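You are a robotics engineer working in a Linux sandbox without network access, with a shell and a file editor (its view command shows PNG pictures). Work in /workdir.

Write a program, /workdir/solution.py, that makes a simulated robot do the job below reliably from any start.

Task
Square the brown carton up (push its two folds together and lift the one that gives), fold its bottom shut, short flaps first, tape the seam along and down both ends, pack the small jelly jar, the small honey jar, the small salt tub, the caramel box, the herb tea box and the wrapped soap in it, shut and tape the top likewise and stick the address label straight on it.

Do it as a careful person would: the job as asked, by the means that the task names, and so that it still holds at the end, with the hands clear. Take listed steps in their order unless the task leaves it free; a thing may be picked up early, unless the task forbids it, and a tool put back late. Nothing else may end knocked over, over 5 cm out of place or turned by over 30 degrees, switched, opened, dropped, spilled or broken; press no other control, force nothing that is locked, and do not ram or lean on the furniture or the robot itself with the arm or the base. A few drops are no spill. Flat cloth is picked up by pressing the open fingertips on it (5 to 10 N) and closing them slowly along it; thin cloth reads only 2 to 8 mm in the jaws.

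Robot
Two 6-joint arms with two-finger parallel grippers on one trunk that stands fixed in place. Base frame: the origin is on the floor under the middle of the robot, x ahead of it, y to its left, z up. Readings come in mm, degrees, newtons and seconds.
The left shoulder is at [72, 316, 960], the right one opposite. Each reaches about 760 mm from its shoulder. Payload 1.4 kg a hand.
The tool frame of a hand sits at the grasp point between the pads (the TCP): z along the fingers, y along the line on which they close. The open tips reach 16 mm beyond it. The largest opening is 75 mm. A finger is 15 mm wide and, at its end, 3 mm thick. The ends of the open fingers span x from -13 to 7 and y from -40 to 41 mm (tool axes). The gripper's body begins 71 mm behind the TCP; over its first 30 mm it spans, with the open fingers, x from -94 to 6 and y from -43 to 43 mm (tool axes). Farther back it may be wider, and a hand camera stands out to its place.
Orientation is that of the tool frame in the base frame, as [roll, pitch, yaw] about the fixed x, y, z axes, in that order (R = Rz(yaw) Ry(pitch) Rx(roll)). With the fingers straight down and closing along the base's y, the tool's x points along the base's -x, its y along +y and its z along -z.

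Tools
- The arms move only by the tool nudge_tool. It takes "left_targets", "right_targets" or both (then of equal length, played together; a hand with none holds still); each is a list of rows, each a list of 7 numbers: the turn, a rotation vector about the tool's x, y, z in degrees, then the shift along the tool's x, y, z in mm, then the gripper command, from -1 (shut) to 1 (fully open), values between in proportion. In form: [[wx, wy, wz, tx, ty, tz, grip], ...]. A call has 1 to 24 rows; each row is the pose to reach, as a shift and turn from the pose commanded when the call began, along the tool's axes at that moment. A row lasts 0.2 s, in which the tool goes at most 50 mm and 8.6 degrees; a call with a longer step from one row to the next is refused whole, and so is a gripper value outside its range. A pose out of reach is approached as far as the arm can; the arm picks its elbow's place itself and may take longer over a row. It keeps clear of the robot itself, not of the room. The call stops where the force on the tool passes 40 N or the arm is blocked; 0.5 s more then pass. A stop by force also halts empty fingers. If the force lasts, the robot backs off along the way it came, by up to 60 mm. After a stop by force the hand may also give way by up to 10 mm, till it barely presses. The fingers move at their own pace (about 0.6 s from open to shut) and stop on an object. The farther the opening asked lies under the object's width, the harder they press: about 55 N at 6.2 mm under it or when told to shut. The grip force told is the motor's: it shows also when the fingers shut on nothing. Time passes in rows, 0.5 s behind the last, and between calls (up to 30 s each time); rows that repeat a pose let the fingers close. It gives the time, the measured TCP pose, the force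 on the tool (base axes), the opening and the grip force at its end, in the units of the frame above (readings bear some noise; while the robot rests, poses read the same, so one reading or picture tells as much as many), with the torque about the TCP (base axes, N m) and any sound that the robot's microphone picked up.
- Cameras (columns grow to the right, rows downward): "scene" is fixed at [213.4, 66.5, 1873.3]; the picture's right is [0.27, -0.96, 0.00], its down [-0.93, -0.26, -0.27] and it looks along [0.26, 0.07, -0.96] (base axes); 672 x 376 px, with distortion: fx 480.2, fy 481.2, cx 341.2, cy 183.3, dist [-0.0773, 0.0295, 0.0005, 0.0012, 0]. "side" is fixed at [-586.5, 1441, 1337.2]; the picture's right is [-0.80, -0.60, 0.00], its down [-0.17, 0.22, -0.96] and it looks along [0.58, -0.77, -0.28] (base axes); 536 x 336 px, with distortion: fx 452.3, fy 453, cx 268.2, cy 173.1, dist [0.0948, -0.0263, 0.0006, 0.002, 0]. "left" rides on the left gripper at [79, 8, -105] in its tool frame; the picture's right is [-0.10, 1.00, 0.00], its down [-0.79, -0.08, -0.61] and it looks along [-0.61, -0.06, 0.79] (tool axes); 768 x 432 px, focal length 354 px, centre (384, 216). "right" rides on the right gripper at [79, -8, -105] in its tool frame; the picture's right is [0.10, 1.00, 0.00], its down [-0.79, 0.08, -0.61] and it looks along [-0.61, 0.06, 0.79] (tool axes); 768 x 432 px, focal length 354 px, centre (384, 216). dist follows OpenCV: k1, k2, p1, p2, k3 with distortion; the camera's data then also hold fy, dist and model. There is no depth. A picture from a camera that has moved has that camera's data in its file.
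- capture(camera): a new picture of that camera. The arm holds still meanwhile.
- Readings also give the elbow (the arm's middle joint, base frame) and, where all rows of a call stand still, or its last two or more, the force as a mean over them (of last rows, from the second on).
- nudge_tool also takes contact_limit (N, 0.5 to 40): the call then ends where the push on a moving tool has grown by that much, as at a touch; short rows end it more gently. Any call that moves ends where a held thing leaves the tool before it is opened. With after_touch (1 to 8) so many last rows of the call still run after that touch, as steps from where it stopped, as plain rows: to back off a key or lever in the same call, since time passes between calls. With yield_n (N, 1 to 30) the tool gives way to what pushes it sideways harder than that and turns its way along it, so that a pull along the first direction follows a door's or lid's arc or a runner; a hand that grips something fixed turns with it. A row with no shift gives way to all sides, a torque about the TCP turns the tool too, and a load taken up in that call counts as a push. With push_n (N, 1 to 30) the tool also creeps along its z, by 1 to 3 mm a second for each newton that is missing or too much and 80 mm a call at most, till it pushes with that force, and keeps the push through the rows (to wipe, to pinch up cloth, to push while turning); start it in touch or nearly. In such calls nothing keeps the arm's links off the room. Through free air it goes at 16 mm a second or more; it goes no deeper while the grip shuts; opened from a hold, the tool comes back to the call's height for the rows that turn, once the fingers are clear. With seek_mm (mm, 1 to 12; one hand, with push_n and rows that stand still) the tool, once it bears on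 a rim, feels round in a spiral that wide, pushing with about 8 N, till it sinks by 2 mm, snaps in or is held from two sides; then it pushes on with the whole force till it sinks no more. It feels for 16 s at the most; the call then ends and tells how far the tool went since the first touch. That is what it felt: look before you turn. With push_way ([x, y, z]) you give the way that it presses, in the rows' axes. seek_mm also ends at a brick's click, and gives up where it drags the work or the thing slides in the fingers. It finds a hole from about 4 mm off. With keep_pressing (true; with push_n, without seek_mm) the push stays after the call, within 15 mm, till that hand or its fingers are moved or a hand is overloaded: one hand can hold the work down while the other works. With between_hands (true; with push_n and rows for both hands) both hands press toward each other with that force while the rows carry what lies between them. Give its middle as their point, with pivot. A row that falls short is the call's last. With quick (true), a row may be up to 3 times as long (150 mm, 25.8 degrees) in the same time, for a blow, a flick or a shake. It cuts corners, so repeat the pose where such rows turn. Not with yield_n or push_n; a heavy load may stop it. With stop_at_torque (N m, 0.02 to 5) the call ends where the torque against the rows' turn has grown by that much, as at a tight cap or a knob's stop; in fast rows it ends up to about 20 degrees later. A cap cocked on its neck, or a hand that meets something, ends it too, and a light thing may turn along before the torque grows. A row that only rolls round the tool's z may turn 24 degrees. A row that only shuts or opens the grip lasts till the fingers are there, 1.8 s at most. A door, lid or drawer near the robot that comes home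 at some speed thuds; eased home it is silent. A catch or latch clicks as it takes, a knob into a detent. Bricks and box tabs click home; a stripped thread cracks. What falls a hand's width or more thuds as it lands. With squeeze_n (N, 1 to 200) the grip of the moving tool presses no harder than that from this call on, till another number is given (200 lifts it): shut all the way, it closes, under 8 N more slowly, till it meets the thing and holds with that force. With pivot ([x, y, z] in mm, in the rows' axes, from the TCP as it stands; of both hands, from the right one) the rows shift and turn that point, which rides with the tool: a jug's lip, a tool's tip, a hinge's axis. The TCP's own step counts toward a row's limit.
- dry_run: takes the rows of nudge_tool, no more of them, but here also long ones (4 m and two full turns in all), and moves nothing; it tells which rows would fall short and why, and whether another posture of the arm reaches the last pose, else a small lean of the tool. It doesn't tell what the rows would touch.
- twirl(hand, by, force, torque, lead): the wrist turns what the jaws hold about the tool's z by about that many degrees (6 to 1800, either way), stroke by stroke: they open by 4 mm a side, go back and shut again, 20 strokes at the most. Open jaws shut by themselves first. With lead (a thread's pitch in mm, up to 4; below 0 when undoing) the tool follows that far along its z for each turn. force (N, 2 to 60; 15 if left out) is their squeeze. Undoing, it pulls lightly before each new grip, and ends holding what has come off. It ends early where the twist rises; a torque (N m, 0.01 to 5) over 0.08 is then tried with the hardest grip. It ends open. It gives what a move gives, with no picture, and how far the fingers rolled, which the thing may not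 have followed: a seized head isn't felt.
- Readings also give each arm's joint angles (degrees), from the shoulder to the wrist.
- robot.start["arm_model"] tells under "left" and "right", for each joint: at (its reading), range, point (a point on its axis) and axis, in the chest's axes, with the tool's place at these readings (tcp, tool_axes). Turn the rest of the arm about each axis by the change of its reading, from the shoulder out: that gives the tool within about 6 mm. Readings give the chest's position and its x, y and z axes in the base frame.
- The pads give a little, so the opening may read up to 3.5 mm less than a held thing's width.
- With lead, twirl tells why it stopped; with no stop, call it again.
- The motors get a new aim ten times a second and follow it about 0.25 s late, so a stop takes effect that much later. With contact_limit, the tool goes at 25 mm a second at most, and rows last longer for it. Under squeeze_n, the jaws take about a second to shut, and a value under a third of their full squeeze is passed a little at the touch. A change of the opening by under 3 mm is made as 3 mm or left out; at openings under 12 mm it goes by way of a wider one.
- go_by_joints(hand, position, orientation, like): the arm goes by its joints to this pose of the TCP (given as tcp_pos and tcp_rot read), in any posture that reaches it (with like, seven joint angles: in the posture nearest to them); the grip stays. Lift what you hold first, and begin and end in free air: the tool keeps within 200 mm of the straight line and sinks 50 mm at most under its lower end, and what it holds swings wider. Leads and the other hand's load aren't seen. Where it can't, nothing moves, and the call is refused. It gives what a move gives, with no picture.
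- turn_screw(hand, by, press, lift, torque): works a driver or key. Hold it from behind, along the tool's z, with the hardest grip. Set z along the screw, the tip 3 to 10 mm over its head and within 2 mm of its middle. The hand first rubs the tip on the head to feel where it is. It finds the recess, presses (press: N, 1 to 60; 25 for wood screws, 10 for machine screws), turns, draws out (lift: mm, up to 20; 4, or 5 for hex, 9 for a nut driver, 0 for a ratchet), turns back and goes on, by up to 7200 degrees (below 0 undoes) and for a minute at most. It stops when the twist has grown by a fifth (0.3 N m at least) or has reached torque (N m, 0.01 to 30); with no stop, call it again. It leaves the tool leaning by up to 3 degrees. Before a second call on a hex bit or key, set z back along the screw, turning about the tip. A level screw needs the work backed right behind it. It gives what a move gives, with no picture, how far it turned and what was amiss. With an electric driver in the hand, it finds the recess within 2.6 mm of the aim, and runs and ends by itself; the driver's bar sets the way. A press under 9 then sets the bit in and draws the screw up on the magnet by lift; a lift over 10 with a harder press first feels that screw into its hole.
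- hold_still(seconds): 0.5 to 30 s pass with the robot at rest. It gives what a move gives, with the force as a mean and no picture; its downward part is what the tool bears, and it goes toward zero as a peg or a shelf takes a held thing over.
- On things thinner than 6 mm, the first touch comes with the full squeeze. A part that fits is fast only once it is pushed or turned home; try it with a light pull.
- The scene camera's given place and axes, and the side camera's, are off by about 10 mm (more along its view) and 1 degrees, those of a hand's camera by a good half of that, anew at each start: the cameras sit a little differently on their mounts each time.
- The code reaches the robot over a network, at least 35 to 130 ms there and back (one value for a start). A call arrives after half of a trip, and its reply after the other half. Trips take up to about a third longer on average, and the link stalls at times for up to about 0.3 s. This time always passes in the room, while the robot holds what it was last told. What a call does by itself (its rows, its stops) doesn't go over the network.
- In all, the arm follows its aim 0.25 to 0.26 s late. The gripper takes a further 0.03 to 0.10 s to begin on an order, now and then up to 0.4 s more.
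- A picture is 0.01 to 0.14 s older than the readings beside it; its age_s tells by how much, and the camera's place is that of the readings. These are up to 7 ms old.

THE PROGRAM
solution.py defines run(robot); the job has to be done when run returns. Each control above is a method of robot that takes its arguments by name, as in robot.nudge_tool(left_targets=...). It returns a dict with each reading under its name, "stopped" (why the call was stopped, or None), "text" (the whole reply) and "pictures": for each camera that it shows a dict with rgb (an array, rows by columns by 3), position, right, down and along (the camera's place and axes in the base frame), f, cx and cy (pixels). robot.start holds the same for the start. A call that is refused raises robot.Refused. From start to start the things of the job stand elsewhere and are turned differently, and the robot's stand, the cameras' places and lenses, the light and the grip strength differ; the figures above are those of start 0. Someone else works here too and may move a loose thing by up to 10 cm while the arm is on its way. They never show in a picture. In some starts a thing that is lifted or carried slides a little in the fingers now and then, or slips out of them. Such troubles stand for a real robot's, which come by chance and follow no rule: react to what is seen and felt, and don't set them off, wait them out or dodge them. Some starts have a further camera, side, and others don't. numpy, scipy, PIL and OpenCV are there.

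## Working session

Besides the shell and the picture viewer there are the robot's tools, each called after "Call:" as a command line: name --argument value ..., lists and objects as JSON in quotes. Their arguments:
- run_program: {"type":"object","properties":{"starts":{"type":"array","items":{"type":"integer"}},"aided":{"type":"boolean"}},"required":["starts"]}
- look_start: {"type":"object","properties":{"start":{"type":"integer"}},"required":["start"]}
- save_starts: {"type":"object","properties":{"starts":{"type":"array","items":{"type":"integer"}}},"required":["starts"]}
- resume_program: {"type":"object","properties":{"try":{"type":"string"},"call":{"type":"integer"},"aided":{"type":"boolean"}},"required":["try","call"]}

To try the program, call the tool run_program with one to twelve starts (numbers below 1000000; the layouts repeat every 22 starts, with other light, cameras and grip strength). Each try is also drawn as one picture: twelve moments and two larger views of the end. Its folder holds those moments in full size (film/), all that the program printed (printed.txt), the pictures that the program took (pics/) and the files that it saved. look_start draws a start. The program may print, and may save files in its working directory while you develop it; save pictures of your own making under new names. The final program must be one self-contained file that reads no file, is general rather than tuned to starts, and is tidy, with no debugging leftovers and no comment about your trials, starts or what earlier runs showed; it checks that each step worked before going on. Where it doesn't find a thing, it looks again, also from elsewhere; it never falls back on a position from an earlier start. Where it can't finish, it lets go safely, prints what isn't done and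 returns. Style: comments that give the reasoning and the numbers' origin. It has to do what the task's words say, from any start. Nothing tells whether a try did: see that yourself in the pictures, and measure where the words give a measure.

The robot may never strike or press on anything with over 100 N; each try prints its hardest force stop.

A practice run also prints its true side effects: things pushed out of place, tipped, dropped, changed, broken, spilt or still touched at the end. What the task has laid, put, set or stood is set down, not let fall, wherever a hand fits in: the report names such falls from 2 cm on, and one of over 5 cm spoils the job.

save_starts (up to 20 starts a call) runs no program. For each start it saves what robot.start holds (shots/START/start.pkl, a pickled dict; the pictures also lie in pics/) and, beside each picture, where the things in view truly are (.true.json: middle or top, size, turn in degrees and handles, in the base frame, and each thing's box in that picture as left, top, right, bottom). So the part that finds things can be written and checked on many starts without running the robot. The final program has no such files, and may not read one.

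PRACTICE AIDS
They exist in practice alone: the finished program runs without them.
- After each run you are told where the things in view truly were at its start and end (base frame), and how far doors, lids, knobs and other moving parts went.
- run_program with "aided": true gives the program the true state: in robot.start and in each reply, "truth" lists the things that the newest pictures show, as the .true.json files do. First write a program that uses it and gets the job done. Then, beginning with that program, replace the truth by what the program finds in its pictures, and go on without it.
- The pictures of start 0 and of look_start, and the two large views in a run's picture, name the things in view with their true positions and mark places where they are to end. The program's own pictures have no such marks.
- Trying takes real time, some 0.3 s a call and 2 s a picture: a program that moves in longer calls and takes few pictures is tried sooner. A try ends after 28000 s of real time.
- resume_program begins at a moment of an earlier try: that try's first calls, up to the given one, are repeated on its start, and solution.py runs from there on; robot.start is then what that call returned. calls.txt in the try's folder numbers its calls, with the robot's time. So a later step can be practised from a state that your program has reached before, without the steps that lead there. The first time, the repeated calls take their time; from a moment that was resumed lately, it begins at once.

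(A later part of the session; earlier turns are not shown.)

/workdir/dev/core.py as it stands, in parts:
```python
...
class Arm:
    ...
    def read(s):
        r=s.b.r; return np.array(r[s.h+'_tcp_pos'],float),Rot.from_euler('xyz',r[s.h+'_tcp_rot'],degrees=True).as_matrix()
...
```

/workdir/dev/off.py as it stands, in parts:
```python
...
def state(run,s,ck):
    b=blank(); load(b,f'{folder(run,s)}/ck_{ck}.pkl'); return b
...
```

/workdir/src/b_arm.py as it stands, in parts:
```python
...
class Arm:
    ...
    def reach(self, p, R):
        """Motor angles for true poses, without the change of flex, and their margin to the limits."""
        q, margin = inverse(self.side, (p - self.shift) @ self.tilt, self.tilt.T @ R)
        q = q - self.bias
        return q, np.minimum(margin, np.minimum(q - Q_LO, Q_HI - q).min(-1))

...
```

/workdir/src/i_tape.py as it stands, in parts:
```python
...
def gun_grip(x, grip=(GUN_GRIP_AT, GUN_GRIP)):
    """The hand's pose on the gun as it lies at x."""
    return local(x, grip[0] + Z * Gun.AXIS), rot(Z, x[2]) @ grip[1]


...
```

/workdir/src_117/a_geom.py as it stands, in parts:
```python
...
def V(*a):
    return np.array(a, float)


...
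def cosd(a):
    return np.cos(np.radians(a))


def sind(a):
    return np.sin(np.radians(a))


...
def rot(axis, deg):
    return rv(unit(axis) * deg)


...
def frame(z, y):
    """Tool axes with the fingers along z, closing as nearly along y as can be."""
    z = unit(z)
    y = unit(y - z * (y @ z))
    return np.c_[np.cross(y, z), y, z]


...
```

```bash
cd /workdir; cat src/e_survey.py src/f_carry.py src/z_run.py; cat dev/hooks.py
```

```text
# =====================================================================================
# Looking round. The hands take pictures of the flat carton from very different postures:
# as it must come out at one place in all of them, they tell each arm's errors.
# =====================================================================================
# Postures of the right hand, which the left one takes mirrored: TCP, then lean ahead, lean aside, spin, yaw.
REST = (240, -330, 990, 5, 0, 0, 0)
NEAR, FAR = (310, -350, 975, -6, 0, 0, -8), (400, -320, 960, 5, 10, -35, 0)
WIDE, WIDE_FAR = (310, -500, 990, 0, 0, 0, -35), (420, -480, 980, 10, 0, -20, -20)  # the left side has no fence
SIDEWAYS, AHEAD, ROLLED = (350, -290, 935, 0, 40, 30, 0), (290, -300, 980, 40, -10, 20, 0), (340, -300, 950, 40, 20, 100, 0)
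ACROSS, OVER, BEYOND = (350, -30, 910, 30, 40, -30, 0), (330, -40, 920, 20, -20, 30, 0), (490, -40, 950, 40, 10, 90, 0)
WATCH = (300, -240, 1000, 25, 0, 0, 48)  # shows the middle of the table and doesn't hide it from above
ASIDE = (300, -335, 1000, 25, 0, 0, 56)  # the same, and clear of the other hand with the carton
ROUND = ((WIDE, NEAR), (WIDE_FAR, FAR), (SIDEWAYS, ACROSS), (ROLLED, OVER), (ROLLED, BEYOND), (AHEAD, ROLLED),
         (OVER, ROLLED), (BEYOND, AHEAD), (ACROSS, SIDEWAYS), (NEAR, REST))


def posture(arm, numbers):
    x, y, z, ahead, aside, spin, yaw = numbers
    return V(x, y * arm.side, z), tool(ahead, aside * arm.side, spin * arm.side, yaw * arm.side)


def rest(bot, *arms, grip=None):
    """Takes the hands out of the way of the work and of the scene camera."""
    for arm in arms or bot.arms:
        if norm(arm.aim[0] - posture(arm, REST)[0]) > 5:
            bot.go(arm, *posture(arm, REST), grip)


def look_round(bot):
    views = []
    for pair in ((REST, REST),) + ROUND:
        moved = [arm for arm, new in zip(bot.arms, pair) if norm(arm.aim[0] - posture(arm, new)[0]) > 5]
        bot.move_both(*[(*posture(arm, new), 1) for arm, new in zip(bot.arms, pair)], by_joints=True)
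        views += [bot.look(arm) for arm in moved + [None] * (not views)]
    return views


def calibrate(bot, views, things, reaches):
    fit(views, things, bot.things, reaches, calibrate=True)
    for view in views:
        view.place()


def rough_errors(arm, views, sheet):
    """Draws errors at random, ever nearer to the best so far: the fit needs the sheet within 30 px to begin with."""
    rims = [rim(185 + out, 127 + out, 10) for out in (-30, -12, 12, 30)]
    points, signs = local(sheet.x, np.concatenate(rims)), np.repeat((1, 1, -1, -1), len(rims[0]))
    random = np.random.default_rng(0)

    def merit(error):
        for view in views:
            view.eye, view.axes = view.pose(error)
        total, count = sightings(views, card, points)
        return signs @ (total - count / 2) - norm((error - arm.usual) / arm.spread) ** 2

    for scale in (0.7, 0.5, 0.4, 0.3, 0.2):
        arm.error[:] = max([arm.error, *arm.error + scale * arm.spread * random.normal(size=(50, len(arm.error)))], key=merit)


def survey(bot, views):
    for arm in bot.arms:
        find_mount(arm, [v for v in views if v.arm is arm])
    for view in views:
        view.place()
    bot.carton = Sheet()
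    poses = grid(np.arange(250, 720, 12), np.arange(-350, 400, 12), Sheet.yaws)
    score = bot.carton.search(views[:5], poses)
    if score.max() < 0.25:
        raise Failed('the flat carton is not to be seen')
    bot.carton.x = poses[score.argmax()]
    bot.things = [bot.carton]
    fit([view for view in views if not view.arm], bot.things, reaches=(12, 8, 5))
    for arm in bot.arms:
        rough_errors(arm, [view for view in views if view.arm is arm], bot.carton)
    calibrate(bot, views, bot.things, (30, 20, 12))
    calibrate(bot, views, bot.things, (8, 5, 3))
    bot.board, bot.gun, bot.label, bot.items = Board(), Gun(), Label(), [Item(name) for name in GOODS]
    bot.fence = find_fence(views)
    bot.room.append(block((600, bot.fence - 100, 1000), (900, 100, 1000)))
    for thing in [bot.board, bot.gun, bot.label] + bot.items:
        locate(bot, views, thing)
        bot.things.append(thing)
    calibrate(bot, views, [t for t in bot.things if t is not bot.board and t.x is not None], (4, 3, 3))
    for thing in bot.things:
        if thing.x is None and thing is not bot.board:
            look_for(bot, thing, views, bot.arms)
    # The table reaches at least as near to the robot as what lies on it.
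    bot.edge = min(corners(bot.carton.blocks()[0])[:, 0].min() + 15, min(item.p[0] for item in bot.items) - 30)


def watch(bot, *arms, where=WATCH):
    """Takes the hands to where they see the work."""
    for arm in arms:
        if norm(arm.aim[0] - posture(arm, where)[0]) > 5:
            bot.go(arm, *posture(arm, where), 1)


def look_for(bot, thing, views, arms):
    """Searches for a thing with more and more pictures from these arms: for what is carried, on the whole table."""
    for pair in ((WATCH, WATCH), (WIDE, NEAR), (WIDE_FAR, FAR), (SIDEWAYS, ACROSS)):
        for arm in arms:
            bot.go(arm, *posture(arm, pair[arm is bot.right]), 1)
        views = views + [bot.look(camera) for camera in (None, *arms)]
        if locate(bot, views, thing, None if isinstance(thing, (Item, Gun)) else thing.x, 230):
            return
    raise Failed(f'the {thing.name} is not to be seen')


def find_lost(bot, arm, thing):
    """Looks for what has slipped out of the hand: from above where that was, then on the whole table."""
    below = (arm.aim[0] if arm.lost_at is None else arm.lost_at) * LEVEL + Z * TABLE
    arm.load = arm.held = arm.lost_at = None
    above = below + Z * (distance(below, bot.carton.blocks()) < 120) * 100 + Z * 190
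    bot.play({arm: arm.plan([(None, None, 1)])}, squeeze_n=200)
    bot.go(arm, above, arm.reaching(tool(5), above))
    bot.things.append(thing)
    if not locate(bot, [bot.look(camera) for camera in (None, *bot.arms)], thing, below, 160):
        look_for(bot, thing, [], [arm])


def follow(bot, thing, *cameras):
    """Finds a thing afresh, as it may have been moved, and tells how far.

    A camera is an arm, or None for the scene. If the arms had to go and look for it, the answer is infinite.
    """
    before = thing.x
    views = [bot.look(camera) for camera in cameras]
    if not thing.confirm(views, bot.things, before[:3]) or thing.support < 0.57:
        thing.x = before
        views += [bot.look(camera) for camera in (None, *bot.arms) if camera not in cameras]
        if not locate(bot, views, thing, before):
            look_for(bot, thing, [], [arm for arm in cameras if arm])
            return np.inf
    return norm(thing.x[:2] - before[:2])


def glance(bot, *cameras):
    """Follows the carton while a hand partly hides it, and tells whether it could.

    With so little outline a fit may settle beside the truth, so it is begun from several poses.
    """
    carton, before, views, fits = bot.carton, bot.carton.x, [bot.look(camera) for camera in cameras], []
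    for shift in np.r_[[0 * X], np.diag((14, 14, 9)), -np.diag((14, 14, 9))]:
        carton.x = before
        fits.append((carton.confirm(views, bot.things, before[:3] + rot(Z, before[2]) @ shift), carton.support, carton.x))
    good, carton.support, x = max(fits, key=lambda found: found[:2])
    carton.x = x if good else before
    return good


def recognise(bot, *cartons):
    """Looks which of these ways the carton stands, each with its likely place, the expected one first. Gives the pictures."""
    watch(bot, *bot.arms)
    views = [bot.look(camera) for camera in (None, *bot.arms)]

    def merit(carton):
        bot.things[0] = bot.carton = carton
        return locate(bot, views, carton, carton.x) * carton.support

    merits = [merit(cartons[0])]
    if merits[0] < 0.75:
        merits += [merit(carton) - 0.05 for carton in cartons[1:]]
    bot.things[0] = bot.carton = cartons[np.argmax(merits)]
    LOG('    recognise', bot.carton.state, np.round(merits, 2).tolist(), bot.carton.x.round())  #D
    if max(merits) <= 0:
        look_for(bot, bot.carton, views, bot.arms)
    return views


def hover(bot, thing, poses, also=(), within=20):
    """Takes hands to their poses(), which depend on where the thing is, and looks from there until it has stayed put.

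    poses() gives {arm: (place, tool axes, grip, the point of the tool)}.
    """
    settled = False
    for _ in range(5):
        for arm, (*pose, point) in poses().items():
            bot.go(arm, *pose, point=point)
        before = thing.x
        if settled or follow(bot, thing, None, *poses(), *also) < within:
            return
        settled = norm(thing.x[:2] - before[:2]) < 10  # it is there, but only to be made out from farther off
    raise Failed(f'the {thing.name} does not stay in its place')
# =====================================================================================
# Carrying the goods
# =====================================================================================
PINCH = V(-3, 0, 6)  # the middle of what the pads touch in a shallow grip


def grips(item):
    """Tool axes that close level on the item: from all sides, leaning about the closing line."""
    headings = np.arange(0, 360, 15) if item.round else item.x[2] + np.arange(0, 360, 90)
    return np.array([tool(lean, yaw=h) for h in headings for lean in (0, -10, 10, -20, 20, 30, 40, 50)])


def rate_grips(bot, arm, item, Rs, p):
    """The merit of coming down with these tool axes on the item as it would stand at p."""
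    tcps = (p + Z * item.hold - Rs @ PINCH)[:, None] + V(0 * Z, 65 * Z)
    merit = bot.rate(arm, tcps, Rs[:, None], 75, bot.obstacles(item), 8, False, weight=3)
    return merit + 12 * (-Rs[:, 2, 2] - 1)


def width_in(item, R):
    return item.size[1] if item.round else abs(R[:, 1] @ rot(Z, item.x[2])) @ item.size


def take(bot, arm, item, choose):
    """Picks the item up with the tool axes that choose() gives for it as it stands."""
    for _ in range(4):
        R, yaw = choose(), item.x[2]
        bot.go(arm, item.p + Z * (item.size[2] + 55), R, 1, point=PINCH)
        if follow(bot, item, arm) > 25 or not item.round and abs(wrap(item.x[2] - yaw, 90)) > 20:
            continue
        R = R if item.round else rot(Z, wrap(item.x[2] - yaw, 90)) @ R
        p, width = item.p + Z * item.hold, width_in(item, R)
        bot.play({arm: arm.plan([(p + Z * 40, R), (p + Z * 15,), (p,)], PINCH, step=20)})
        if arm.at(PINCH)[2] < p[2] + 8:  # otherwise a finger stands on something
            # Thin cartons are spoilt by a hard grip; glass is heavier and takes more.
            bot.play({arm: arm.plan([(None, None, -1)])}, squeeze_n=25 if item.round else 12)
            if abs(arm.gap - width + 1) < 6:
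                arm.load = item.weight, PINCH + R.T @ Z * (item.size[2] / 2 - item.hold)
                arm.held, item.grasp = V((*(PINCH + R.T @ Z * (27 - item.hold)), 27)), (R, item.x[2])
                if not bot.move(arm, p + Z * 80, point=PINCH, step=25):
                    bot.move(arm, rows=5)  # if the fingers are empty, they need a second to show it
                if arm.gap > width - 8:
                    bot.things.remove(item)
                    item.holder, arm.lost_at = arm, None
                    return
                arm.load = arm.held = None
        bot.play({arm: arm.plan([(None, None, 1), (p + Z * 80,)], PINCH)})
    raise Failed(f'the {item.name} could not be picked up')


def put(bot, arm, item, p, R, rise=70):
    """Sets the held item down at p with the tool at R. If it slips out on the way, it is looked for."""
    width, grip = width_in(item, item.grasp[0]), p + Z * item.hold
    bot.go(arm, grip + Z * rise, R, point=PINCH)
    if arm.gap > width - 8:
        bot.play({arm: arm.plan([(grip + Z * 15,)], PINCH, step=25) + arm.plan([(grip,)], PINCH, rows=1)})
    item.holder = None
    if arm.gap < width - 8 or arm.lost_at is not None:
        return find_lost(bot, arm, item)
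    arm.load = arm.held = None
    bot.play({arm: arm.plan([(None, None, opening(min(75, width + 12)))])}, squeeze_n=200)
    bot.move(arm, grip + Z * rise, point=PINCH, step=25)
    item.x = V(p[0], p[1], item.grasp[1] + heading(R @ item.grasp[0].T @ X))
    bot.things.append(item)


def hand_for(bot, item):
    return bot.left if item.round else bot.right


def easiest(bot, items):
    """Of these items the one that leaves the hand most room, or a neighbour that has to go first."""
    def merit(item):
        return rate_grips(bot, hand_for(bot, item), item, grips(item), item.p).max()

    best = max(items, key=merit)
    if merit(best) > 12:
        return best
    return max([item for item in bot.items if item in bot.things and norm(item.p - best.p) < 110], key=merit)


def free_spot(bot, item, zone):
    """A place outside the zone, on its own hand's side, where that hand reaches the item well when upright."""
    side = hand_for(bot, item).side
    spots = grid(np.arange(max(bot.edge + 60, 290), 620, 15), np.arange(*((bot.fence + 85, 0) if side > 0 else (0, 660)), 15), [TABLE])
    out = norm((spots - base(side)) * LEVEL)
    room, at_gun = distance(spots + Z * 30, bot.obstacles(item)), distance(spots, hand_zone(bot.right, [gun_grip(bot.gun.x)]))
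    merit = np.minimum(room, 70) - 5 * np.maximum(42 - room, 0) - 3 * np.maximum(40 - distance(spots, zone), 0) \
        - 0.7 * np.maximum(40 - at_gun, 0) - 0.02 * norm(spots - item.p) - 0.5 * np.maximum(out - 450, 0) - np.maximum(270 - out, 0)
    return spots[merit.argmax()]


def best_turn(bot, arm, item, R, spot):
    """The merit of setting the item down there from this grip, and the tool axes that do it best."""
    turns = np.arange(-90, 91, 15)
    Rs = rv(turns[:, None] * Z) @ R
    merit = rate_grips(bot, arm, item, Rs, spot) - 0.02 * abs(turns)
    return merit.max(), Rs[merit.argmax()]


def put_aside(bot, arm, zone):
    item = next(item for item in bot.items if item.holder is arm)
    spot = free_spot(bot, item, zone)
    put(bot, arm, item, spot, best_turn(bot, arm, item, item.grasp[0], spot)[1])


def set_aside(bot, item, zone):
    arm, spot = hand_for(bot, item), free_spot(bot, item, zone)

    def choose():
        Rs = grips(item)
        merit = rate_grips(bot, arm, item, Rs, item.p)
        return Rs[max(merit.argsort()[-10:], key=lambda i: merit[i] + best_turn(bot, arm, item, Rs[i], spot)[0])]

    take(bot, arm, item, choose)
    put_aside(bot, arm, zone)


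def hand_zone(arm, poses):
    """Where goods would be in the way of the open hand at these poses."""
    return [block(middle * LEVEL + Z * TABLE, (radius, radius, 99)) for pose in poses
            for middle, radius in zip(*arm.balls(arm.reach(*pose)[0], 75)) if middle[2] - radius < TABLE + 70]


def clear_for(bot, arm, poses, margin=28):
    zone = hand_zone(arm, poses)
    for item in bot.items:
        if zone and item in bot.things and distance(item.p, zone) < margin:
            set_aside(bot, item, zone + standing_zone(bot))
# =====================================================================================
# The job
# =====================================================================================
def shut_bottom(bot):
    stand_on_flaps(bot)
    fold(bot)


def shut_top(bot):
    slide(bot, bot.places['folding top'] - 4 * Z)
    fold(bot)


STEPS = (('finding the things', lambda bot: survey(bot, look_round(bot))),
         ('squaring the carton up', square_up),
         ('folding its bottom shut', shut_bottom),
         ('taping the bottom', lambda bot: seal(bot, bot.places['bottom'])),
         ('turning the carton over', turn_over),
         ('packing it', pack),
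         ('folding its top shut', shut_top),
         ('taping the top', lambda bot: seal(bot, bot.places['top'])),
         ('sticking the label on', stick_label),
         ('putting the tape gun back', return_gun))


def let_go_of_all(bot):
    """Ends all pushes, sets down what the hands hold, and draws them off whatever they touch."""
    bot.move_both(*[(*arm.pose(), None, 0 * X) for arm in bot.arms], rows=4)
    for arm in bot.arms:
        if arm.held is not None and arm.load:
            if bot.gun not in bot.things and arm is bot.right:
                put_gun(bot)
            else:
                put_aside(bot, arm, packing_zone(bot))
        else:
            bot.move(arm, grip=max(arm.grip, opening(30)))
            back = arm.aim[0] - arm.aim[1][:, 2] * 60
            bot.move(arm, back, arm.reaching(arm.aim[1], back), step=20)


def attempt(bot, step):
    """Runs a step, and tells what kept it from being done."""
    try:
        step(bot)
    except (Failed, bot.robot.Refused) as trouble:
        return str(trouble)


def run(robot):
    bot = Bot(robot)
    for i, (_, step) in enumerate(STEPS):
        if trouble := attempt(bot, step):
            print(f'Stopped: {trouble}. Not done: ' + ', '.join(name for name, _ in STEPS[i:]) + '.')
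            attempt(bot, let_go_of_all)
            attempt(bot, return_gun)
            break
    attempt(bot, rest)
# ---------------- dev hooks (never in the final file) ----------------
import pickle,glob,sys,time,os,json,traceback
np.set_printoptions(precision=1,suppress=True,linewidth=200)
_log=open('log.txt','w',buffering=1) if os.path.basename(os.getcwd())[:3].isdigit() else sys.stdout
def LOG(*a): print(*a,file=_log)
DEV={'n':0,'truth':{},'tn':{},'pics':[]}
_call=Bot.call
def _c(self,name,**kw):
    r=_call(self,name,**kw); DEV['n']+=1
    if name=='capture':
        for t in r.get('truth',[]): DEV['truth'][t['name']]=t; DEV['tn'][t['name']]=DEV['n']
        DEV['pics'].append(dict(n=DEV['n'],cam=kw['camera'],pic={k:v for k,v in r['pictures'][kw['camera']].items() if k!='rgb'},r=dict({k:v for k,v in self.reading.items() if k not in('pictures','text','arm_model')},truth=r.get('truth',[])),
            arms={a.name:{k:(np.copy(getattr(a,k)) if k in('lag','error') else getattr(a,k)) for k in('lag','error','load','push','held')} for a in self.arms},scene_error=self.scene_error.copy(),stage=DEV.get('stage'),things=[(type(t).__name__,t.name,getattr(t,'state',None),None if t.x is None else np.copy(t.x)) for t in self.things]))
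    if name=='go_by_joints': a=getattr(self,kw['hand']); LOG('      anchored',((a.joints()-a.goal)/STICTION).round(1),round(r['clock']))
    ex=[l for l in r['text'].split('\n') if any(w in l for w in('heard','leant','out of reach','slip','left the'))]
    if ex and ex[0].endswith('heard: rip') and not r.get('stopped'): LOG('   r rip')
    elif r.get('stopped') or ex: LOG('   !',DEV['n'],r.get('stopped') or '',' '.join(ex).replace('out of reach, approached as far as the arm can','')[:150])
    return r
Bot.call=_c
def _who():
    f=sys._getframe(2); o=[]
    while f and len(o)<2:
        if f.f_code.co_name not in('move','move_both','creep','play','_p','<listcomp>','<dictcomp>','<lambda>'): o.append(f'{f.f_code.co_name}')
        f=f.f_back
    return '<'.join(o)
_play=Bot.play
QUIET=('guide','swing')
def _p(self,plans,**kw):
    clear={a:self.clearance(a,np.array([r[0] for r in pl]),(pl[-1][1]+1)*37.5,self.room+[b for t in self.things if t.x is not None and t.name in('instruction board','label') for b in t.blocks()],True).min() for a,pl in plans.items()}
    ok=_play(self,plans,**kw)
    if _who().startswith('go<'):
        for a in plans:
            d=(a.joints()-a.goal)/STICTION
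            if abs(d).max()>2.5: LOG('      dq',d.round(1))
    if _who().split('<')[0] not in QUIET: LOG(f"#{DEV['n']} t{self.reading['clock']:.0f} {_who()}",*[f"| {a.name[0]} {a.at(TIP).round().astype(int)} e{(a.pose()[0]-a.aim[0]).round().astype(int)} f{a.felt(a.push[1] if a.push is not None else TIP).round(1)} g{a.gap:.0f}"+(f' CLEAR{clear[a]:.0f}' if clear[a]<5 else '') for a in plans])
    elif DEV.get('rolllog',0):
        R=self.right; M=rot(Z,self.carton.x[2]); LOG('   r',DEV['n'],roller(self).round(),'e',((R.at(ROLLER_IN_HAND)-R.aim[0]-R.aim[1]@ROLLER_IN_HAND)@M).round(),'p',(R.pushing@M).round(),'L',((self.left.at(TIP)-self.carton.top)@M).round())
    return ok
Bot.play=_p
NAMES={'herb tea box':'herb tea box','jelly jar':'small jelly jar','salt tub':'small salt tub','caramel box':'caramel box','honey jar':'small honey jar','soap':'wrapped soap','label':'address label','tape gun':'red tape gun'}
def err(t,T):
    u=T.get(NAMES.get(t.name))
    if t.name=='flat carton' and 'brown carton' in T: u=T['brown carton']; return t.x-np.r_[(V(*u['centre'])+toward(u['yaw'])*75)[:2],u['yaw']]
    if u is None or t.x is None: return None
    if t.name=='tape gun': return np.r_[t.x[:2]-u['handles'][0][:2],wrap(t.x[2]-u['yaw'])]
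    if t.name=='label': return np.r_[t.x[:2]-u['centre'][:2],wrap(t.x[2]-u['yaw']-90)]
    return np.r_[t.x[:2]-u['centre'][:2],0 if t.round else wrap(t.x[2]-u['yaw'],90 if 'tea' in t.name else 180)]
def ctruth(fresh=3):
    T={k:t for k,t in DEV['truth'].items() if DEV['tn'][k]>DEV['n']-fresh}; o=''
    for k in ('brown carton','brown carton inside'):
        if k in T: t=T[k]; o+=f" {k[6:7]}{k[13:15]} {[int(v) for v in t.get('centre',t.get('top'))]} yaw {t.get('yaw')} tilt {t.get('tilt')};"
    for k,t in sorted(T.items(),key=lambda kt:kt[0].split()[::-1]):
        if 'now' in t: o+=' '+''.join(w[0] for w in k.split()[2:4])+f"={t['now']:.0f}"
    return o
def st(bot,cam='scene'): bot.call('capture',camera=cam); LOG('      TRUE',ctruth(1))
def save(bot,name):
    robot,bot.robot,r=bot.robot,None,bot.reading; bot.reading=None
    pickle.dump((DEV['n'],r['clock'],r['left_tcp_pos'],r['right_tcp_pos'],DEV['truth']),open(f'ck_{name}.key','wb'))
    arms=[{k:v for k,v in a.__dict__.items() if k!='bot'} for a in bot.arms]
    def flat(v):
        if isinstance(v,Thing): return ('THING',id(v),type(v).__name__,{k:(('FN',x.__name__) if callable(x) else x) for k,x in v.__dict__.items()})
        if isinstance(v,Arm): return ('ARM',v.name)
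        return [flat(x) for x in v] if isinstance(v,list) else v
    pickle.dump((arms,{k:flat(v) for k,v in bot.__dict__.items() if k not in('left','right','arms','robot','reading')}),open(f'ck_{name}.pkl','wb'))
    bot.robot,bot.reading=robot,r; LOG(f'CKPT {name} call {DEV["n"]} t {r["clock"]:.0f}')
def load(bot,f):
    arms,rest_=pickle.load(open(f,'rb')); made={}
    for a,d in zip(bot.arms,arms): a.__dict__.update(d)
    def un(v):
        if isinstance(v,tuple) and len(v) and isinstance(v[0],str):
            if v[0]=='FN': return globals()[v[1]]
            if v[0]=='ARM': return getattr(bot,v[1])
            if v[0]=='THING':
                if v[1] not in made: t=made[v[1]]=object.__new__(globals()[v[2]]); t.__dict__.update({k:un(x) for k,x in v[3].items()})
                return made[v[1]]
        return [un(x) for x in v] if isinstance(v,list) else v
    bot.__dict__.update({k:un(v) for k,v in rest_.items()})
    for t in getattr(bot,'items',[]): t.hold=0.75*t.size[2]
    if not bot.greys: bot.greys={k:[V(95,90,86)] for k in('left','right','scene')}
def restore(bot):
    r=bot.reading
    if r['clock']<1: return None
    for f in sorted(sorted(glob.glob('/workdir/runs/*/ck_*.key'))[::-1],key=lambda f:round(abs(pickle.load(open(f,'rb'))[1]-r['clock']),1)):
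        n,c,l,rr,T=pickle.load(open(f,'rb'))
        if abs(c-r['clock'])<1.5 and norm(V(*l)-r['left_tcp_pos'])<1 and norm(V(*rr)-r['right_tcp_pos'])<1:
            load(bot,f[:-3]+'pkl'); DEV['n']=n; DEV['truth']=T; DEV['tn']={k:-99 for k in T}; LOG('restored',f); return os.path.basename(f)[3:-4]
    raise Exception('no checkpoint')
def stages(robot,steps):
    bot=Bot(robot); at=restore(bot)
    try:
        for name,f in steps:
            if at and name!=at: continue
            at=None; DEV['stage']=name; save(bot,name); f(bot)
        save(bot,'end'); print('DONE',round(bot.reading['clock']))
    except Exception as e:
        LOG('FAILED',DEV['stage'],traceback.format_exc()[-900:] if not isinstance(e,Failed) else e); print('FAILED',DEV['stage'],repr(e)[:200])
    pickle.dump(DEV['pics'],open('pics.pkl','wb'))
def report(bot):
    for t in bot.things:
        e=err(t,DEV['truth']); LOG('   ',t.name,None if t.x is None else t.x.round(),'err',e,round(t.support,2),t.found)

_follow=follow
def follow(bot,thing,*cams):
    t0=time.process_time(); d=_follow(bot,thing,*cams)
    LOG(f'    saw {thing.name} {thing.x.round()} moved {d:.0f} sup {thing.support:.2f}/{thing.found} cpu {time.process_time()-t0:.1f} err',err(thing,DEV['truth']),ctruth(len(cams)) if isinstance(thing,Carton) else ''); return d
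_glance=glance
def glance(bot,*cams):
    x=bot.carton.x; ok=_glance(bot,*cams); t=bot.carton; LOG(f'    glance {t.x.round()} moved {norm(t.x[:2]-x[:2]):.0f} sup {t.support:.2f}/{t.found}',ctruth(len(cams))); return ok
def s_survey(bot):
    survey(bot,look_round(bot)); report(bot); LOG('fence',bot.fence,'edge',bot.edge,bot.scene_error)
def gt(bot):
    bot.call('capture',camera='scene'); g=DEV['truth'].get('red tape gun'); c=bot.carton; _,a,n,_=c.placed(c.x); M=np.c_[a,n,Z]
    LOG('      roller',((bot.right.at(ROLLER_IN_HAND)-c.top)@M).round(),'f',(bot.right.felt(ROLLER_IN_HAND)@M).round(),'gun',groller(g,c,M) if DEV['tn'].get('red tape gun')==DEV['n'] else '',ctruth(1).split('cin')[-1][:62])

def groller(g,c,M):
    h=V(*g['handles'][0]); d=unit(V(*g['centre'])-h); w=unit(np.cross(d@M*V(1,0,1)@M.T,Z)); w=M[:,1]*1.0
    u=rot(w,11)@d; v=rot(w,-90)@u
    return 'true',((h+235*u-33*v-c.top)@M).round().tolist(),g['tilt']

def tt(bot,step):
    if not DEV.get('turnlog'): return
    L,R=bot.arms; m=local(bot.carton.x,V(step[0],0,step[1])); M=rot(Z,bot.carton.x[2])
    bot.call('capture',camera='scene'); T=DEV['truth']; t=T.get('brown carton',{}); u=T.get('brown carton inside',{}); d=(V(*u['top'])-V(*t['centre']))@M
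    LOG([int(v) for v in step],'L',((L.at(TIP)-m)@M).round(),'R',((R.at(PAD)-m)@M).round(),'wall',((V(*t['centre'])-m)@M).round() if DEV['tn']['brown carton']==DEV['n'] else '',round(np.degrees(np.arctan2(d[0],d[2]))) if DEV['tn']['brown carton inside']==DEV['n'] else '')

def it(bot):
    if not hasattr(bot.robot,'capture'): return
    bot.call('capture',camera='scene'); T=DEV['truth']; u=T.get('brown carton inside'); M=rot(Z,bot.carton.x[2])
    LOG('      ITEMS cin',u['top'],*[f"{k[:5]}{((V(*t['centre'])-u['top'])@M).round().astype(int)} t{t.get('tilt')}" for k,n in NAMES.items() for t in [T.get(n)] if t and DEV['tn'][n]==DEV['n'] and norm(V(*t['centre'])-u['top'])<170])

def lt(bot,*cams):
    if not hasattr(bot.robot,'capture'): return
    for c in cams or ('scene',): bot.call('capture',camera=c)
    T=DEV['truth']; t=T['address label']; c=bot.carton; M=rot(Z,c.x[2]); LOG('      LABEL',DEV['n']-DEV['tn']['address label'],t['centre'],((V(*t['centre'])-c.top)@M).round(),round(wrap(t['yaw']+90-T.get('brown carton',{'yaw':0})['yaw'],180)),t['tilt'],t['foot_top_z'],bot.heard); bot.heard=''

def _finit(self,*a): Exception.__init__(self,*a); LOG('   ! Failed:',*a)
Failed.__init__=_finit
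```

```bash
cd /workdir; export OMP_NUM_THREADS=1; cat dev/off.py | head -60; grep -n "tape gun" runs/117_start111/log.txt | head -20; grep -n "def inverse" -A42 src/a_geom.py
```

```text
"""offline harness"""
import glob,pickle,sys,os,time,json
exec('\n'.join(open(f).read() for f in sorted(glob.glob('/workdir/src/*.py'))+['/workdir/dev/hooks.py']))
sys.path.insert(0,'/workdir'); from mont import mont
class Fake: pass
def blank():
    r=Fake(); r.start=pickle.load(open('/workdir/shots/17/start.pkl','rb')); return Bot(r)
def folder(run,s): return f'/workdir/runs/{int(run):03d}_start{s}'
def state(run,s,ck):
    b=blank(); load(b,f'{folder(run,s)}/ck_{ck}.pkl'); return b
def pictures(run,s,pick=lambda L:True,raw=False,b=None):
    """views as the program had them; raw: without calibration"""
    d=folder(run,s); b=b or blank(); views=[]; T={}
    Ls=pickle.load(open(d+'/pics.pkl','rb')); files=sorted(glob.glob(d+'/pics/*.png'))[-len(Ls):]
    for L,file in zip(Ls,files):
        assert L['cam'] in file
        if not pick(L): continue
        b.reading=L['r']
        for a in b.arms:
            a.__dict__.update({k:v for k,v in L['arms'][a.name].items() if k!='error'})
            if not raw: a.error[:]=L['arms'][a.name]['error']; a.recalibrate()
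        if not raw: b.scene_error[:]=L['scene_error']
        v=View(dict(L['pic'],rgb=cv2.imread(file)[:,:,::-1].copy()),b,getattr(b,L['cam'],None)); v.L=L; views.append(v)
        T.update({t['name']:t for t in L['r'].get('truth',[])})
    return b,views,T
def draw(v,things,others=()):
    im=np.clip(v.rgb*120,0,255).astype(np.uint8)[:,:,::-1].copy(); im[v.hidden>0]=im[v.hidden>0]//2+V(60,0,0).astype(np.uint8)
    for t in things:
        if t.x is None: continue
        rows,h=outline(v,t,others)
        if len(rows):
            o,d=find_edges(v.map(t.colour),h,rows,3)
            for r,o,d in zip(rows,o,d): cv2.circle(im,tuple(np.rint(r[3:5]).astype(int).tolist()),1,(0,255,0) if d>.2 and abs(o)<2 else (0,0,255),-1)
    return im[::-1,::-1].copy() if v.arm else im
class Sim:
    """ideal stand-in: arms go where told; for catching bugs and clearances"""
    def __init__(s,b): s.b=b; s.t=0
    def reading(s):
        r=dict(s.b.reading); r.update(clock=s.t,stopped=None,text='')
        for a in s.b.arms:
            p,R,_=forward(a.side,a.goal); r[a.name+'_tcp_pos']=p; r[a.name+'_tcp_rot']=Rotation.from_matrix(R).as_euler('xyz',degrees=True)
            g=(a.grip+1)*37.5; r[a.name+'_finger_gap']=g if g>1 else s.width(a)
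        return r
    def width(s,a):
        p,R=a.aim
        if a.held is not None and len(a.held)==1: return s.w
        if a.side==1 and (a.held is not None or norm(s.b.gun.p-p)<70): return 23
        for t in s.b.items:
            if norm(t.p+Z*45-p)<35: s.w=width_in(t,R)-1; return s.w
        return 3 if DEV.get('flap',1) else 0
    def nudge_tool(s,**k): s.b.heard+='rip'; s.t+=.5+.2*len(k.get('left_targets') or k['right_targets']); return s.reading()
    def go_by_joints(s,**k): return s.reading()
    def hold_still(s,seconds): s.t+=seconds; return s.reading()
def dry(b,*fs,verbose=0):
    global follow,st,gt,LOG,glance,recognise,it,lt,bare
    glance=it=lt=lambda *a:True; bare=lambda b:0
    def recognise(bot,c,*o,**k): watch(bot,*bot.arms); bot.things[0]=bot.carton=c; c.x[3]=91; return []
    b.robot=Sim(b); b.reading=b.robot.reading(); st=gt=lambda *a:None
    def follow(bot,t,*c):
        return 0
15:    tape gun [ 608. -452.   49.] err [-2.8  2.7  0.7] 0.8 576
28:    saw tape gun [ 610. -454.   49.] moved 2 sup 0.71/96 cpu 0.1 err [-1.2  1.4  1.1] 
220:    saw tape gun [ 619. -471.   50.] moved 0 sup 0.68/91 cpu 0.1 err [-1.4  1.3  0.4] 
222:    saw tape gun [ 619. -471.   50.] moved 0 sup 0.71/95 cpu 0.1 err [-1.2  0.9  0.3] 
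224:    saw tape gun [ 619. -471.   50.] moved 1 sup 0.72/96 cpu 0.1 err [-0.7  1.3  0.4] 
225:   ! Failed: the tape gun is out of reach
226:FAILED seal the tape gun is out of reach
153:def inverse(side, p, R):
154-    """Joint angles (elbow up) and their margin to the nearest limit, below 0 if out of reach."""
155-    def dot(a, b):
156-        return (a * b).sum(-1)
157-
158-    w = p - R @ TCP - base(side)
159-    az = heading(w)
160-    u = toward(az)
161-    n, z = np.cross(Z, u), R[..., 2]
162-    e = np.degrees(np.arctan2(z[..., 2], dot(z, u)))
163-    e = np.where(e > 90, e - 360, e)
164-    d = cosd(e)[..., None] * u + sind(e)[..., None] * Z
165-    x5 = np.cross(n, d)
166-    a5 = np.degrees(np.arctan2(-dot(n, z), dot(d, z)))
167-    a6 = np.degrees(np.arctan2(-dot(x5, R[..., 1]), dot(x5, R[..., 0])))
168-    r, h = dot(w, u) - SHOULDER - WRIST * cosd(e), w[..., 2] - WRIST * sind(e)
169-    span = np.hypot(r, h)
170-    bend = np.degrees(np.arccos(np.clip((span ** 2 - UPPER ** 2 - FORE ** 2) / (2 * UPPER * FORE), -1, 1)))
171-    e1 = np.degrees(np.arctan2(h, r) + np.arctan2(FORE * sind(bend), UPPER + FORE * cosd(bend)))
172-    q = np.stack([side * az, 90 - e1, bend + FORE_BEND, wrap(e1 - bend - FORE_BEND - e),
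173-                  90 + side * a5, side * a6], -1)
174-    # A nearly straight elbow may flip over, so the last 20 degrees count as out of reach.
175-    elbow = bend - 20 - np.maximum(0, span - UPPER - FORE)
176-    return q, np.minimum(np.minimum(q - Q_LO, Q_HI - q).min(-1), elbow)
177-
178-
179-def joint_axes(side, q):
180-    p, R, (S, E, P, W, n, x5) = forward(side, q)
181-    return np.array([side * Z, n, n, n, side * x5, side * R[:, 2]]), np.array([base(side), S, E, P, W, W]), p, R
182-
183-
184-def lever(side, q, point):
185-    """Joint torques (N m) per newton at a point given in tool axes: 6 x 3."""
186-    axes, origins, p, R = joint_axes(side, q)
187-    return np.cross(axes, (p + R @ point - origins) / 1000)
188-
189-
190-def own_weight(side, q):
191-    """Joint torques from the links' weight. The masses are rough: only the pattern matters."""
192-    axes, o, _, R = joint_axes(side, q)
193-    torque = np.zeros(6)
194-    for kg, middle, k in ((1.2, (o[1] + o[2]) / 2, 2), (1.0, (o[2] + o[3]) / 2, 3),
195-                          (0.5, (o[3] + o[4]) / 2, 4), (0.8, o[4] + R @ V(10, 0, 60), 6)):
```

```bash
cd /workdir; export OMP_NUM_THREADS=1; cat > /tmp/t.py <<'E'
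exec(open('/workdir/dev/off.py').read())
b=state(117,111,'seal'); R=b.right
print(b.gun.x,b.gun_home)
for x in (V(608,-452,49),V(619,-471,50),V(640,-490,50),V(660,-470,60)):
  print(x)
  for u in (42,20,0,-20,-40):
    for tilt in (0,15,25):
      o=[]
      for lean in (0,20,30,40,50):
        A=rot(X,tilt)@frame(V(sind(lean),0,-cosd(lean)),Y)
        A2=rot(X,-tilt)@frame(V(sind(lean),0,-cosd(lean)),Y)
        o.append(max(R.reach(*gun_grip(x,(V(u,0,-6),a)))[1] for a in (A,A2)))
      print('  ',u,tilt,np.round(o))
E
python3 /tmp/t.py; grep -n "gun" runs/117_start111/log.txt | head -30; sed -n 205,226p runs/117_start111/log.txt
```

```text
[ 618.2 -470.5   49.8] [ 609.8 -453.6   49.1]
[ 608. -452.   49.]
   42 0 [-93. -51. -32.  -5.  11.]
   42 15 [-41.  16.  27.  34.  39.]
   42 25 [ 5. 35. 43. 48. 50.]
   20 0 [-81. -42. -24.   3.  15.]
   20 15 [-28.  23.  32.  38.  42.]
   20 25 [16. 40. 47. 50. 49.]
   0 0 [-71. -34. -10.   8.  17.]
   0 15 [-8. 28. 35. 40. 44.]
   0 25 [24. 44. 50. 48. 47.]
   -20 0 [-62. -27.  -1.  11.  19.]
   -20 15 [ 6. 32. 38. 43. 43.]
   -20 25 [30. 48. 48. 46. 45.]
   -40 0 [-53. -21.   5.  14.  20.]
   -40 15 [15. 35. 41. 44. 42.]
   -40 25 [35. 48. 46. 44. 43.]
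[ 619. -471.   50.]
   42 0 [-105.  -66.  -50.  -35.  -22.]
   42 15 [-52.   3.  17.  25.  30.]
   42 25 [-10.  29.  36.  41.  43.]
   20 0 [-94. -58. -43. -30. -11.]
   20 15 [-40.  12.  22.  28.  32.]
   20 25 [ 7. 34. 40. 44. 46.]
   0 0 [-85. -52. -38. -26.  -6.]
   0 15 [-30.  17.  26.  31.  34.]
   0 25 [16. 38. 43. 46. 45.]
   -20 0 [-77. -45. -33. -23.  -4.]
   -20 15 [-20.  22.  29.  33.  35.]
   -20 25 [22. 41. 45. 44. 43.]
   -40 0 [-68. -40. -29. -20.  -3.]
   -40 15 [ 1. 26. 31. 34. 35.]
   -40 25 [28. 44. 43. 41. 40.]
[ 640. -490.   50.]
   42 0 [-129.  -92.  -76.  -62.  -50.]
   42 15 [-75. -35. -14.   5.  12.]
   42 25 [-41.  13.  23.  28.  31.]
   20 0 [-119.  -84.  -70.  -57.  -47.]
   20 15 [-64. -26.   0.  10.  15.]
   20 25 [-29.  20.  27.  32.  33.]
   0 0 [-110.  -78.  -65.  -54.  -45.]
   0 15 [-54. -12.   7.  14.  18.]
   0 25 [-13.  24.  31.  34.  35.]
   -20 0 [-102.  -72.  -60.  -51.  -43.]
   -20 15 [-45.   0.  11.  17.  19.]
   -20 25 [ 3. 28. 34. 36. 37.]
   -40 0 [-94. -67. -57. -48. -43.]
   -40 15 [-37.   7.  15.  19.  20.]
   -40 25 [12. 32. 36. 38. 37.]
[ 660. -470.   60.]
   42 0 [-132. -105.  -95.  -87.  -81.]
   42 15 [-74. -45. -35. -29. -27.]
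   42 25 [-38.   6.  14.  17.  16.]
   20 0 [-124. -100.  -92.  -85.  -81.]
   20 15 [-66. -39. -31. -27. -27.]
   20 25 [-29.  12.  17.  19.  17.]
   0 0 [-118.  -97.  -89.  -84.  -82.]
   0 15 [-59. -35. -28. -25. -27.]
   0 25 [-21.  15.  19.  20.  17.]
   -20 0 [-112.  -93.  -87.  -84.  -83.]
   -20 15 [-52. -31. -26. -25. -28.]
   -20 25 [-3. 18. 21. 20. 17.]
   -40 0 [-107.  -91.  -86.  -84.  -85.]
   -40 15 [-46. -28. -24. -25. -30.]
   -40 25 [ 5. 20. 22. 21. 15.]
15:    tape gun [ 608. -452.   49.] err [-2.8  2.7  0.7] 0.8 576
26:#33 t63 go<seize_gun | r [ 619 -446  823] e[ 2 -3  0] f[1.  0.1 0.2] g75
28:    saw tape gun [ 610. -454.   49.] moved 2 sup 0.71/96 cpu 0.1 err [-1.2  1.4  1.1] 
29:#37 t66 seize_gun<shift_gun | r [ 618 -445  736] e[ 0 -1  3] f[ 0.4  0.2 -1. ] g75
30:#38 t68 seize_gun<shift_gun | r [ 617 -445  731] e[-1 -1 -1] f[ 0.4  0.1 -0.5] g22
31:#39 t70 seize_gun<shift_gun | r [ 633 -444  801] e[15  0 23] f[ 0.7 -0.6 -3.6] g20
33:#40 t71 lay_gun<shift_gun | r [ 636 -444  810] e[0 0 0] f[-0. -0.  0.] g0 CLEAR-5
34:#41 t72 find_lost<lay_gun | r [ 617 -449  780] e[-18  -4 -29] f[-0.8  0.8  6.2] g75
219:#246 t339 go<seize_gun | r [ 630 -464  827] e[ 2 -2  3] f[0.6 0.1 0.5] g75
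220:    saw tape gun [ 619. -471.   50.] moved 0 sup 0.68/91 cpu 0.1 err [-1.4  1.3  0.4] 
221:#249 t340 go<seize_gun | r [ 629 -463  827] e[ 1 -1  3] f[0.2 0.1 0.1] g75
222:    saw tape gun [ 619. -471.   50.] moved 0 sup 0.71/95 cpu 0.1 err [-1.2  0.9  0.3] 
223:#252 t342 go<seize_gun | r [ 629 -463  827] e[ 0 -1  3] f[-0.1  0.1  0.2] g75
224:    saw tape gun [ 619. -471.   50.] moved 1 sup 0.72/96 cpu 0.1 err [-0.7  1.3  0.4] 
225:   ! Failed: the tape gun is out of reach
226:FAILED seal the tape gun is out of reach
#230 t319 go<watch | l [305 233 985] e[-1  0 -2] f[-1.   0.2  1.8] g75
#231 t321 go<watch | r [ 307 -232  988] e[1 1 1] f[0.2 0.3 0.2] g75
    recognise on flaps [0.86] [498. -35. -27.  88.  84.  85.  53.  58.]
   standing [53. 58.]
      dq [ 1.  -1.6  2.6 -1.8  0.6 -0.1]
#235 t326 go<shove | l [613  16 837] e[-1 -1  3] f[ 0.  -0.3 -0.7] g0
#236 t327 shove<seal | l [602   1 821] e[ -4   2 -13] f[ 0.3 -0.1 -0.2] g0
#237 t328 shove<seal | l [603 -10 838] e[3 1 3] f[-0.8  0.3 -0.1] g0
#238 t329 shove<seal | l [594 -23 834] e[-1 -1 -1] f[-0.6  0.3  0. ] g0
#239 t330 shove<seal | l [593 -23 833] e[-1  0 -2] f[-0.5  0.3 -0. ] g0
#240 t330 shove<seal | l [593 -23 835] e[-1  0  0] f[-0.2  0.2  0.2] g0
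#241 t332 shove<seal | l [604  -4 839] e[1 1 5] f[-0.7  0.5  0.5] g0
#242 t335 go<watch | l [306 234 989] e[-1  1  2] f[ 0.5 -0.  -2. ] g75
    saw carton [497. -51. -34.  88.  82.  82.  52.  59.] moved 7 sup 0.87/336 cpu 0.2 err None  c [448, -115, 846] yaw -34.0 tilt 90; cin [491, -51, 891] yaw -34.0 tilt None; bb=49 fb=53 lb=89 rb=89 ft=2 lt=1 lw=87 rw=87
#246 t339 go<seize_gun | r [ 630 -464  827] e[ 2 -2  3] f[0.6 0.1 0.5] g75
    saw tape gun [ 619. -471.   50.] moved 0 sup 0.68/91 cpu 0.1 err [-1.4  1.3  0.4] 
#249 t340 go<seize_gun | r [ 629 -463  827] e[ 1 -1  3] f[0.2 0.1 0.1] g75
    saw tape gun [ 619. -471.   50.] moved 0 sup 0.71/95 cpu 0.1 err [-1.2  0.9  0.3] 
#252 t342 go<seize_gun | r [ 629 -463  827] e[ 0 -1  3] f[-0.1  0.1  0.2] g75
    saw tape gun [ 619. -471.   50.] moved 1 sup 0.72/96 cpu 0.1 err [-0.7  1.3  0.4] 
   ! Failed: the tape gun is out of reach
FAILED seal the tape gun is out of reach
```

```bash
cd /workdir; diff -r src_117 src
```

```text
diff -r src_117/d_things.py src/d_things.py
240a241
>     HUB = V(133, 25, 55)  # the middle of the roll's upper face
diff -r src_117/f_carry.py src/f_carry.py
83,85c83,86
<     """A place outside the zone where the upright hand reaches the item well."""
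<     spots = grid(np.arange(max(bot.edge + 60, 290), 620, 15), np.arange(bot.fence + 85, 660, 15), [TABLE])
<     out = norm((spots - base(hand_for(bot, item).side)) * LEVEL)
---
>     """A place outside the zone, on its own hand's side, where that hand reaches the item well when upright."""
>     side = hand_for(bot, item).side
>     spots = grid(np.arange(max(bot.edge + 60, 290), 620, 15), np.arange(*((bot.fence + 85, 0) if side > 0 else (0, 660)), 15), [TABLE])
>     out = norm((spots - base(side)) * LEVEL)
diff -r src_117/g_open.py src/g_open.py
84a85
>         total -= 0.3 * np.maximum(0, bot.fence + 430 - xs[:, 1])  # the boxes need a strip along the fence
126,131c127,136
< def tow(bot, way, spots, press, pull):
<     """Slides the carton through nine poses under two fingertips, which press and pull with these forces on its spots."""
<     paths = V(*[local(x, spots) for x in way]).swapaxes(0, 1)
<     for arm, path in zip(bot.arms, paths):
<         Rs = V(*[tool(ahead, 12 * arm.side, yaw=yaw * arm.side) for ahead in range(0, 50, 10) for yaw in (0, 20)])
<         merit = bot.rate(arm, path[None] - (Rs @ TIP)[:, None], Rs[:, None], 0, fixtures(bot)) - 10 * Rs[:, 0, 2]
---
> def tow(bot, thing, way, spots, press, pull):
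>     """Slides a thing through nine poses under fingertips, which press and pull with these forces. spots: {arm: its point}."""
>     paths = {arm: V(*[local(x, spot) for x in way]) for arm, spot in spots.items()}
> 
>     def move(places, force, rows):
>         bot.play({arm: arm.plan([(place, None, None, force * Z)], TIP, rows=rows) for arm, place in zip(paths, places)})
> 
>     for arm, path in paths.items():
>         Rs = V(*[tool(ahead, 12 * arm.side, yaw=yaw * arm.side) for ahead in range(0, 60, 10) for yaw in (0, 20)])
>         merit = bot.rate(arm, path[None] - (Rs @ TIP)[:, None], Rs[:, None], 0, bot.obstacles(thing, *bot.items)) - 10 * Rs[:, 0, 2]
133c138
<     if follow(bot, bot.carton, None, *bot.arms) > 25:
---
>     if follow(bot, thing, None, *paths) > 25:
135,136c140,141
<     bot.move_both(*[(path[0] + Z * 5,) for path in paths], point=TIP, step=20)
<     bot.move_both(*[(path[0], None, None, -press * Z) for path in paths], point=TIP, rows=2)
---
>     move([path[0] + Z * 5 for path in paths.values()], 0, 3)
>     move([path[0] for path in paths.values()], -press, 2)
138,145c143,149
<         ahead = unit(paths[:, i] - paths[:, i - 1] + 1e-6)
<         lag = ((paths[:, i] - [arm.at(TIP) for arm in bot.arms]) * ahead).sum(1).mean()
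<         pulls = ahead * pull * (i < 8 or lag > 8)
<         bot.play({arm: arm.steer((path[i], None, None, along - press * Z), most=press + 4, rows=2, rolling=True, slack=4)
<                   for arm, path, along in zip(bot.arms, paths, pulls)})
<     bot.move_both(*[(arm.at(TIP), None, None, -Z) for arm in bot.arms], point=TIP, rows=2)
<     bot.move_both(*[(path[-1] + Z * 70, None, None, 0 * X) for path in paths], point=TIP, rows=4)
<     bot.carton.x[:3] = (way[0] + 3 * way[-1]) / 4
---
>         ahead = {arm: unit(path[i] - path[i - 1] + 1e-6) for arm, path in paths.items()}
>         lag = np.mean([(path[i] - arm.at(TIP)) @ ahead[arm] for arm, path in paths.items()])
>         bot.play({arm: arm.steer((path[i], None, None, ahead[arm] * pull * (i < 8 or lag > 8) - press * Z),
>                                  most=press + 4, rows=2, rolling=True, slack=4) for arm, path in paths.items()})
>     move([arm.at(TIP) for arm in paths], -1, 2)
>     move([path[-1] + Z * 70 for path in paths.values()], 0, 4)
>     thing.x[:3] = (way[0] + 3 * way[-1]) / 4
156c160
<         tow(bot, drag_way(bot), V((-85, -25, 12), (85, -25, 13)), 5, 1.6)
---
>         tow(bot, bot.carton, drag_way(bot), {bot.left: (-85, -25, 12), bot.right: (85, -25, 13)}, 5, 1.6)
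163c167
<     tow(bot, np.linspace(carton.x[:3], place, 9), V((-85, 25, height), (80, -25, height)), 8, 4.5)
---
>     tow(bot, carton, np.linspace(carton.x[:3], place, 9), {bot.left: (-85, 25, height), bot.right: (80, -25, height)}, 8, 4.5)
diff -r src_117/i_tape.py src/i_tape.py
80c80,84
<     """Moves the gun with the camera toward the handle's end. That grip is of no use for taping, but reaches farther."""
---
>     """Moves the gun toward this place. A grip with the camera over the handle's end is of no use for taping, but reaches farther.
> 
>     Where no grip reaches both places, the gun is slid under a fingertip on its hub, 12 cm at most.
>     """
>     R, gun = bot.right, bot.gun
82,84c86,88
<     for _ in range(3):
<         grip = max(grips, key=lambda g: rate_gun(bot, (bot.gun.x, goal), g).min() + 0.1 * g[0][0])
<         clear_for(bot, bot.right, [gun_grip(x, grip) for x in (bot.gun.x, goal)])
---
>     grip = max(grips + [(GUN_GRIP_AT, GUN_GRIP)], key=lambda g: rate_gun(bot, (gun.x, goal), g).min() + 0.1 * g[0][0])
>     if min(R.reach(*gun_grip(x, grip))[1] for x in (gun.x, goal)) > -3:
>         clear_for(bot, R, [gun_grip(x, grip) for x in (gun.x, goal)])
86,87c90,96
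<             return lay_gun(bot, goal, grip)
<     raise Failed('the tape gun is out of reach')
---
>             lay_gun(bot, goal, grip)
>     else:
>         bot.gun_home = gun.x.copy() if bot.gun_home is None else bot.gun_home
>         shift = local(goal, Gun.HUB) - local(gun.x, Gun.HUB)
>         tow(bot, gun, np.linspace(gun.x, gun.x + shift * min(1, 120 / norm(shift)), 9), {R: Gun.HUB}, 6, 2.5)
>         watch(bot, R)
>         follow(bot, gun, None, R)
95c104
<     """Moves the gun if it crowds the carton's places, or if the wrist's roll doesn't allow the taping grip on it."""
---
>     """Moves the gun if it crowds the carton's places, or if the taping grip on it is beyond the arm's reach or the wrist's roll."""
97,105c106,119
<     if distance(gun_rim(gun.x), zone).min() > 10 and min(bot.right.reach(p + Z * rise, A)[1] for p, A in [gun_grip(gun.x)]
<                                                          for rise in (0, 45)) > 2:
<         return
<     xs = gun.x + grid(np.arange(-140, 61, 10), np.arange(-165, 61, 15), np.arange(-15, 46, 5))
<     rims = V(*map(gun_rim, xs))
<     room = np.minimum(distance(rims, bot.obstacles(gun)).min(1), distance(rims, zone).min(1) - 15)
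<     merit = np.minimum(rate_gun(bot, xs, (GUN_GRIP_AT, GUN_GRIP)), 17) * 3 + 2 * np.minimum(room, 15) \
<         - 0.05 * norm((xs - gun.x) * V(1, 1, 3))
<     shift_gun(bot, xs[merit.argmax()])
---
>     for _ in range(5):
>         p, A = gun_grip(gun.x)
>         if distance(gun_rim(gun.x), zone).min() > 10 and min(bot.right.reach(p + Z * rise, A)[1] for rise in (0, 45)) > 2:
>             return
>         home = gun.x if bot.gun_home is None else bot.gun_home
>         xs = home + grid(np.arange(-140, 61, 10), np.arange(-165, 61, 15), np.arange(-15, 46, 5))
>         rims = V(*map(gun_rim, xs))
>         room = np.minimum(distance(rims, bot.obstacles(gun)).min(1), distance(rims, zone).min(1) - 15)
>         merit = np.minimum(rate_gun(bot, xs, (GUN_GRIP_AT, GUN_GRIP)), 17) * 3 + 2 * np.minimum(room, 15) \
>             - 0.05 * norm((xs - home) * V(1, 1, 3))
>         goal = xs[merit.argmax()]
>         if norm(gun_rim(goal) - gun_rim(gun.x)).max() < 9:  # there is no better place
>             return
>         shift_gun(bot, goal)
```

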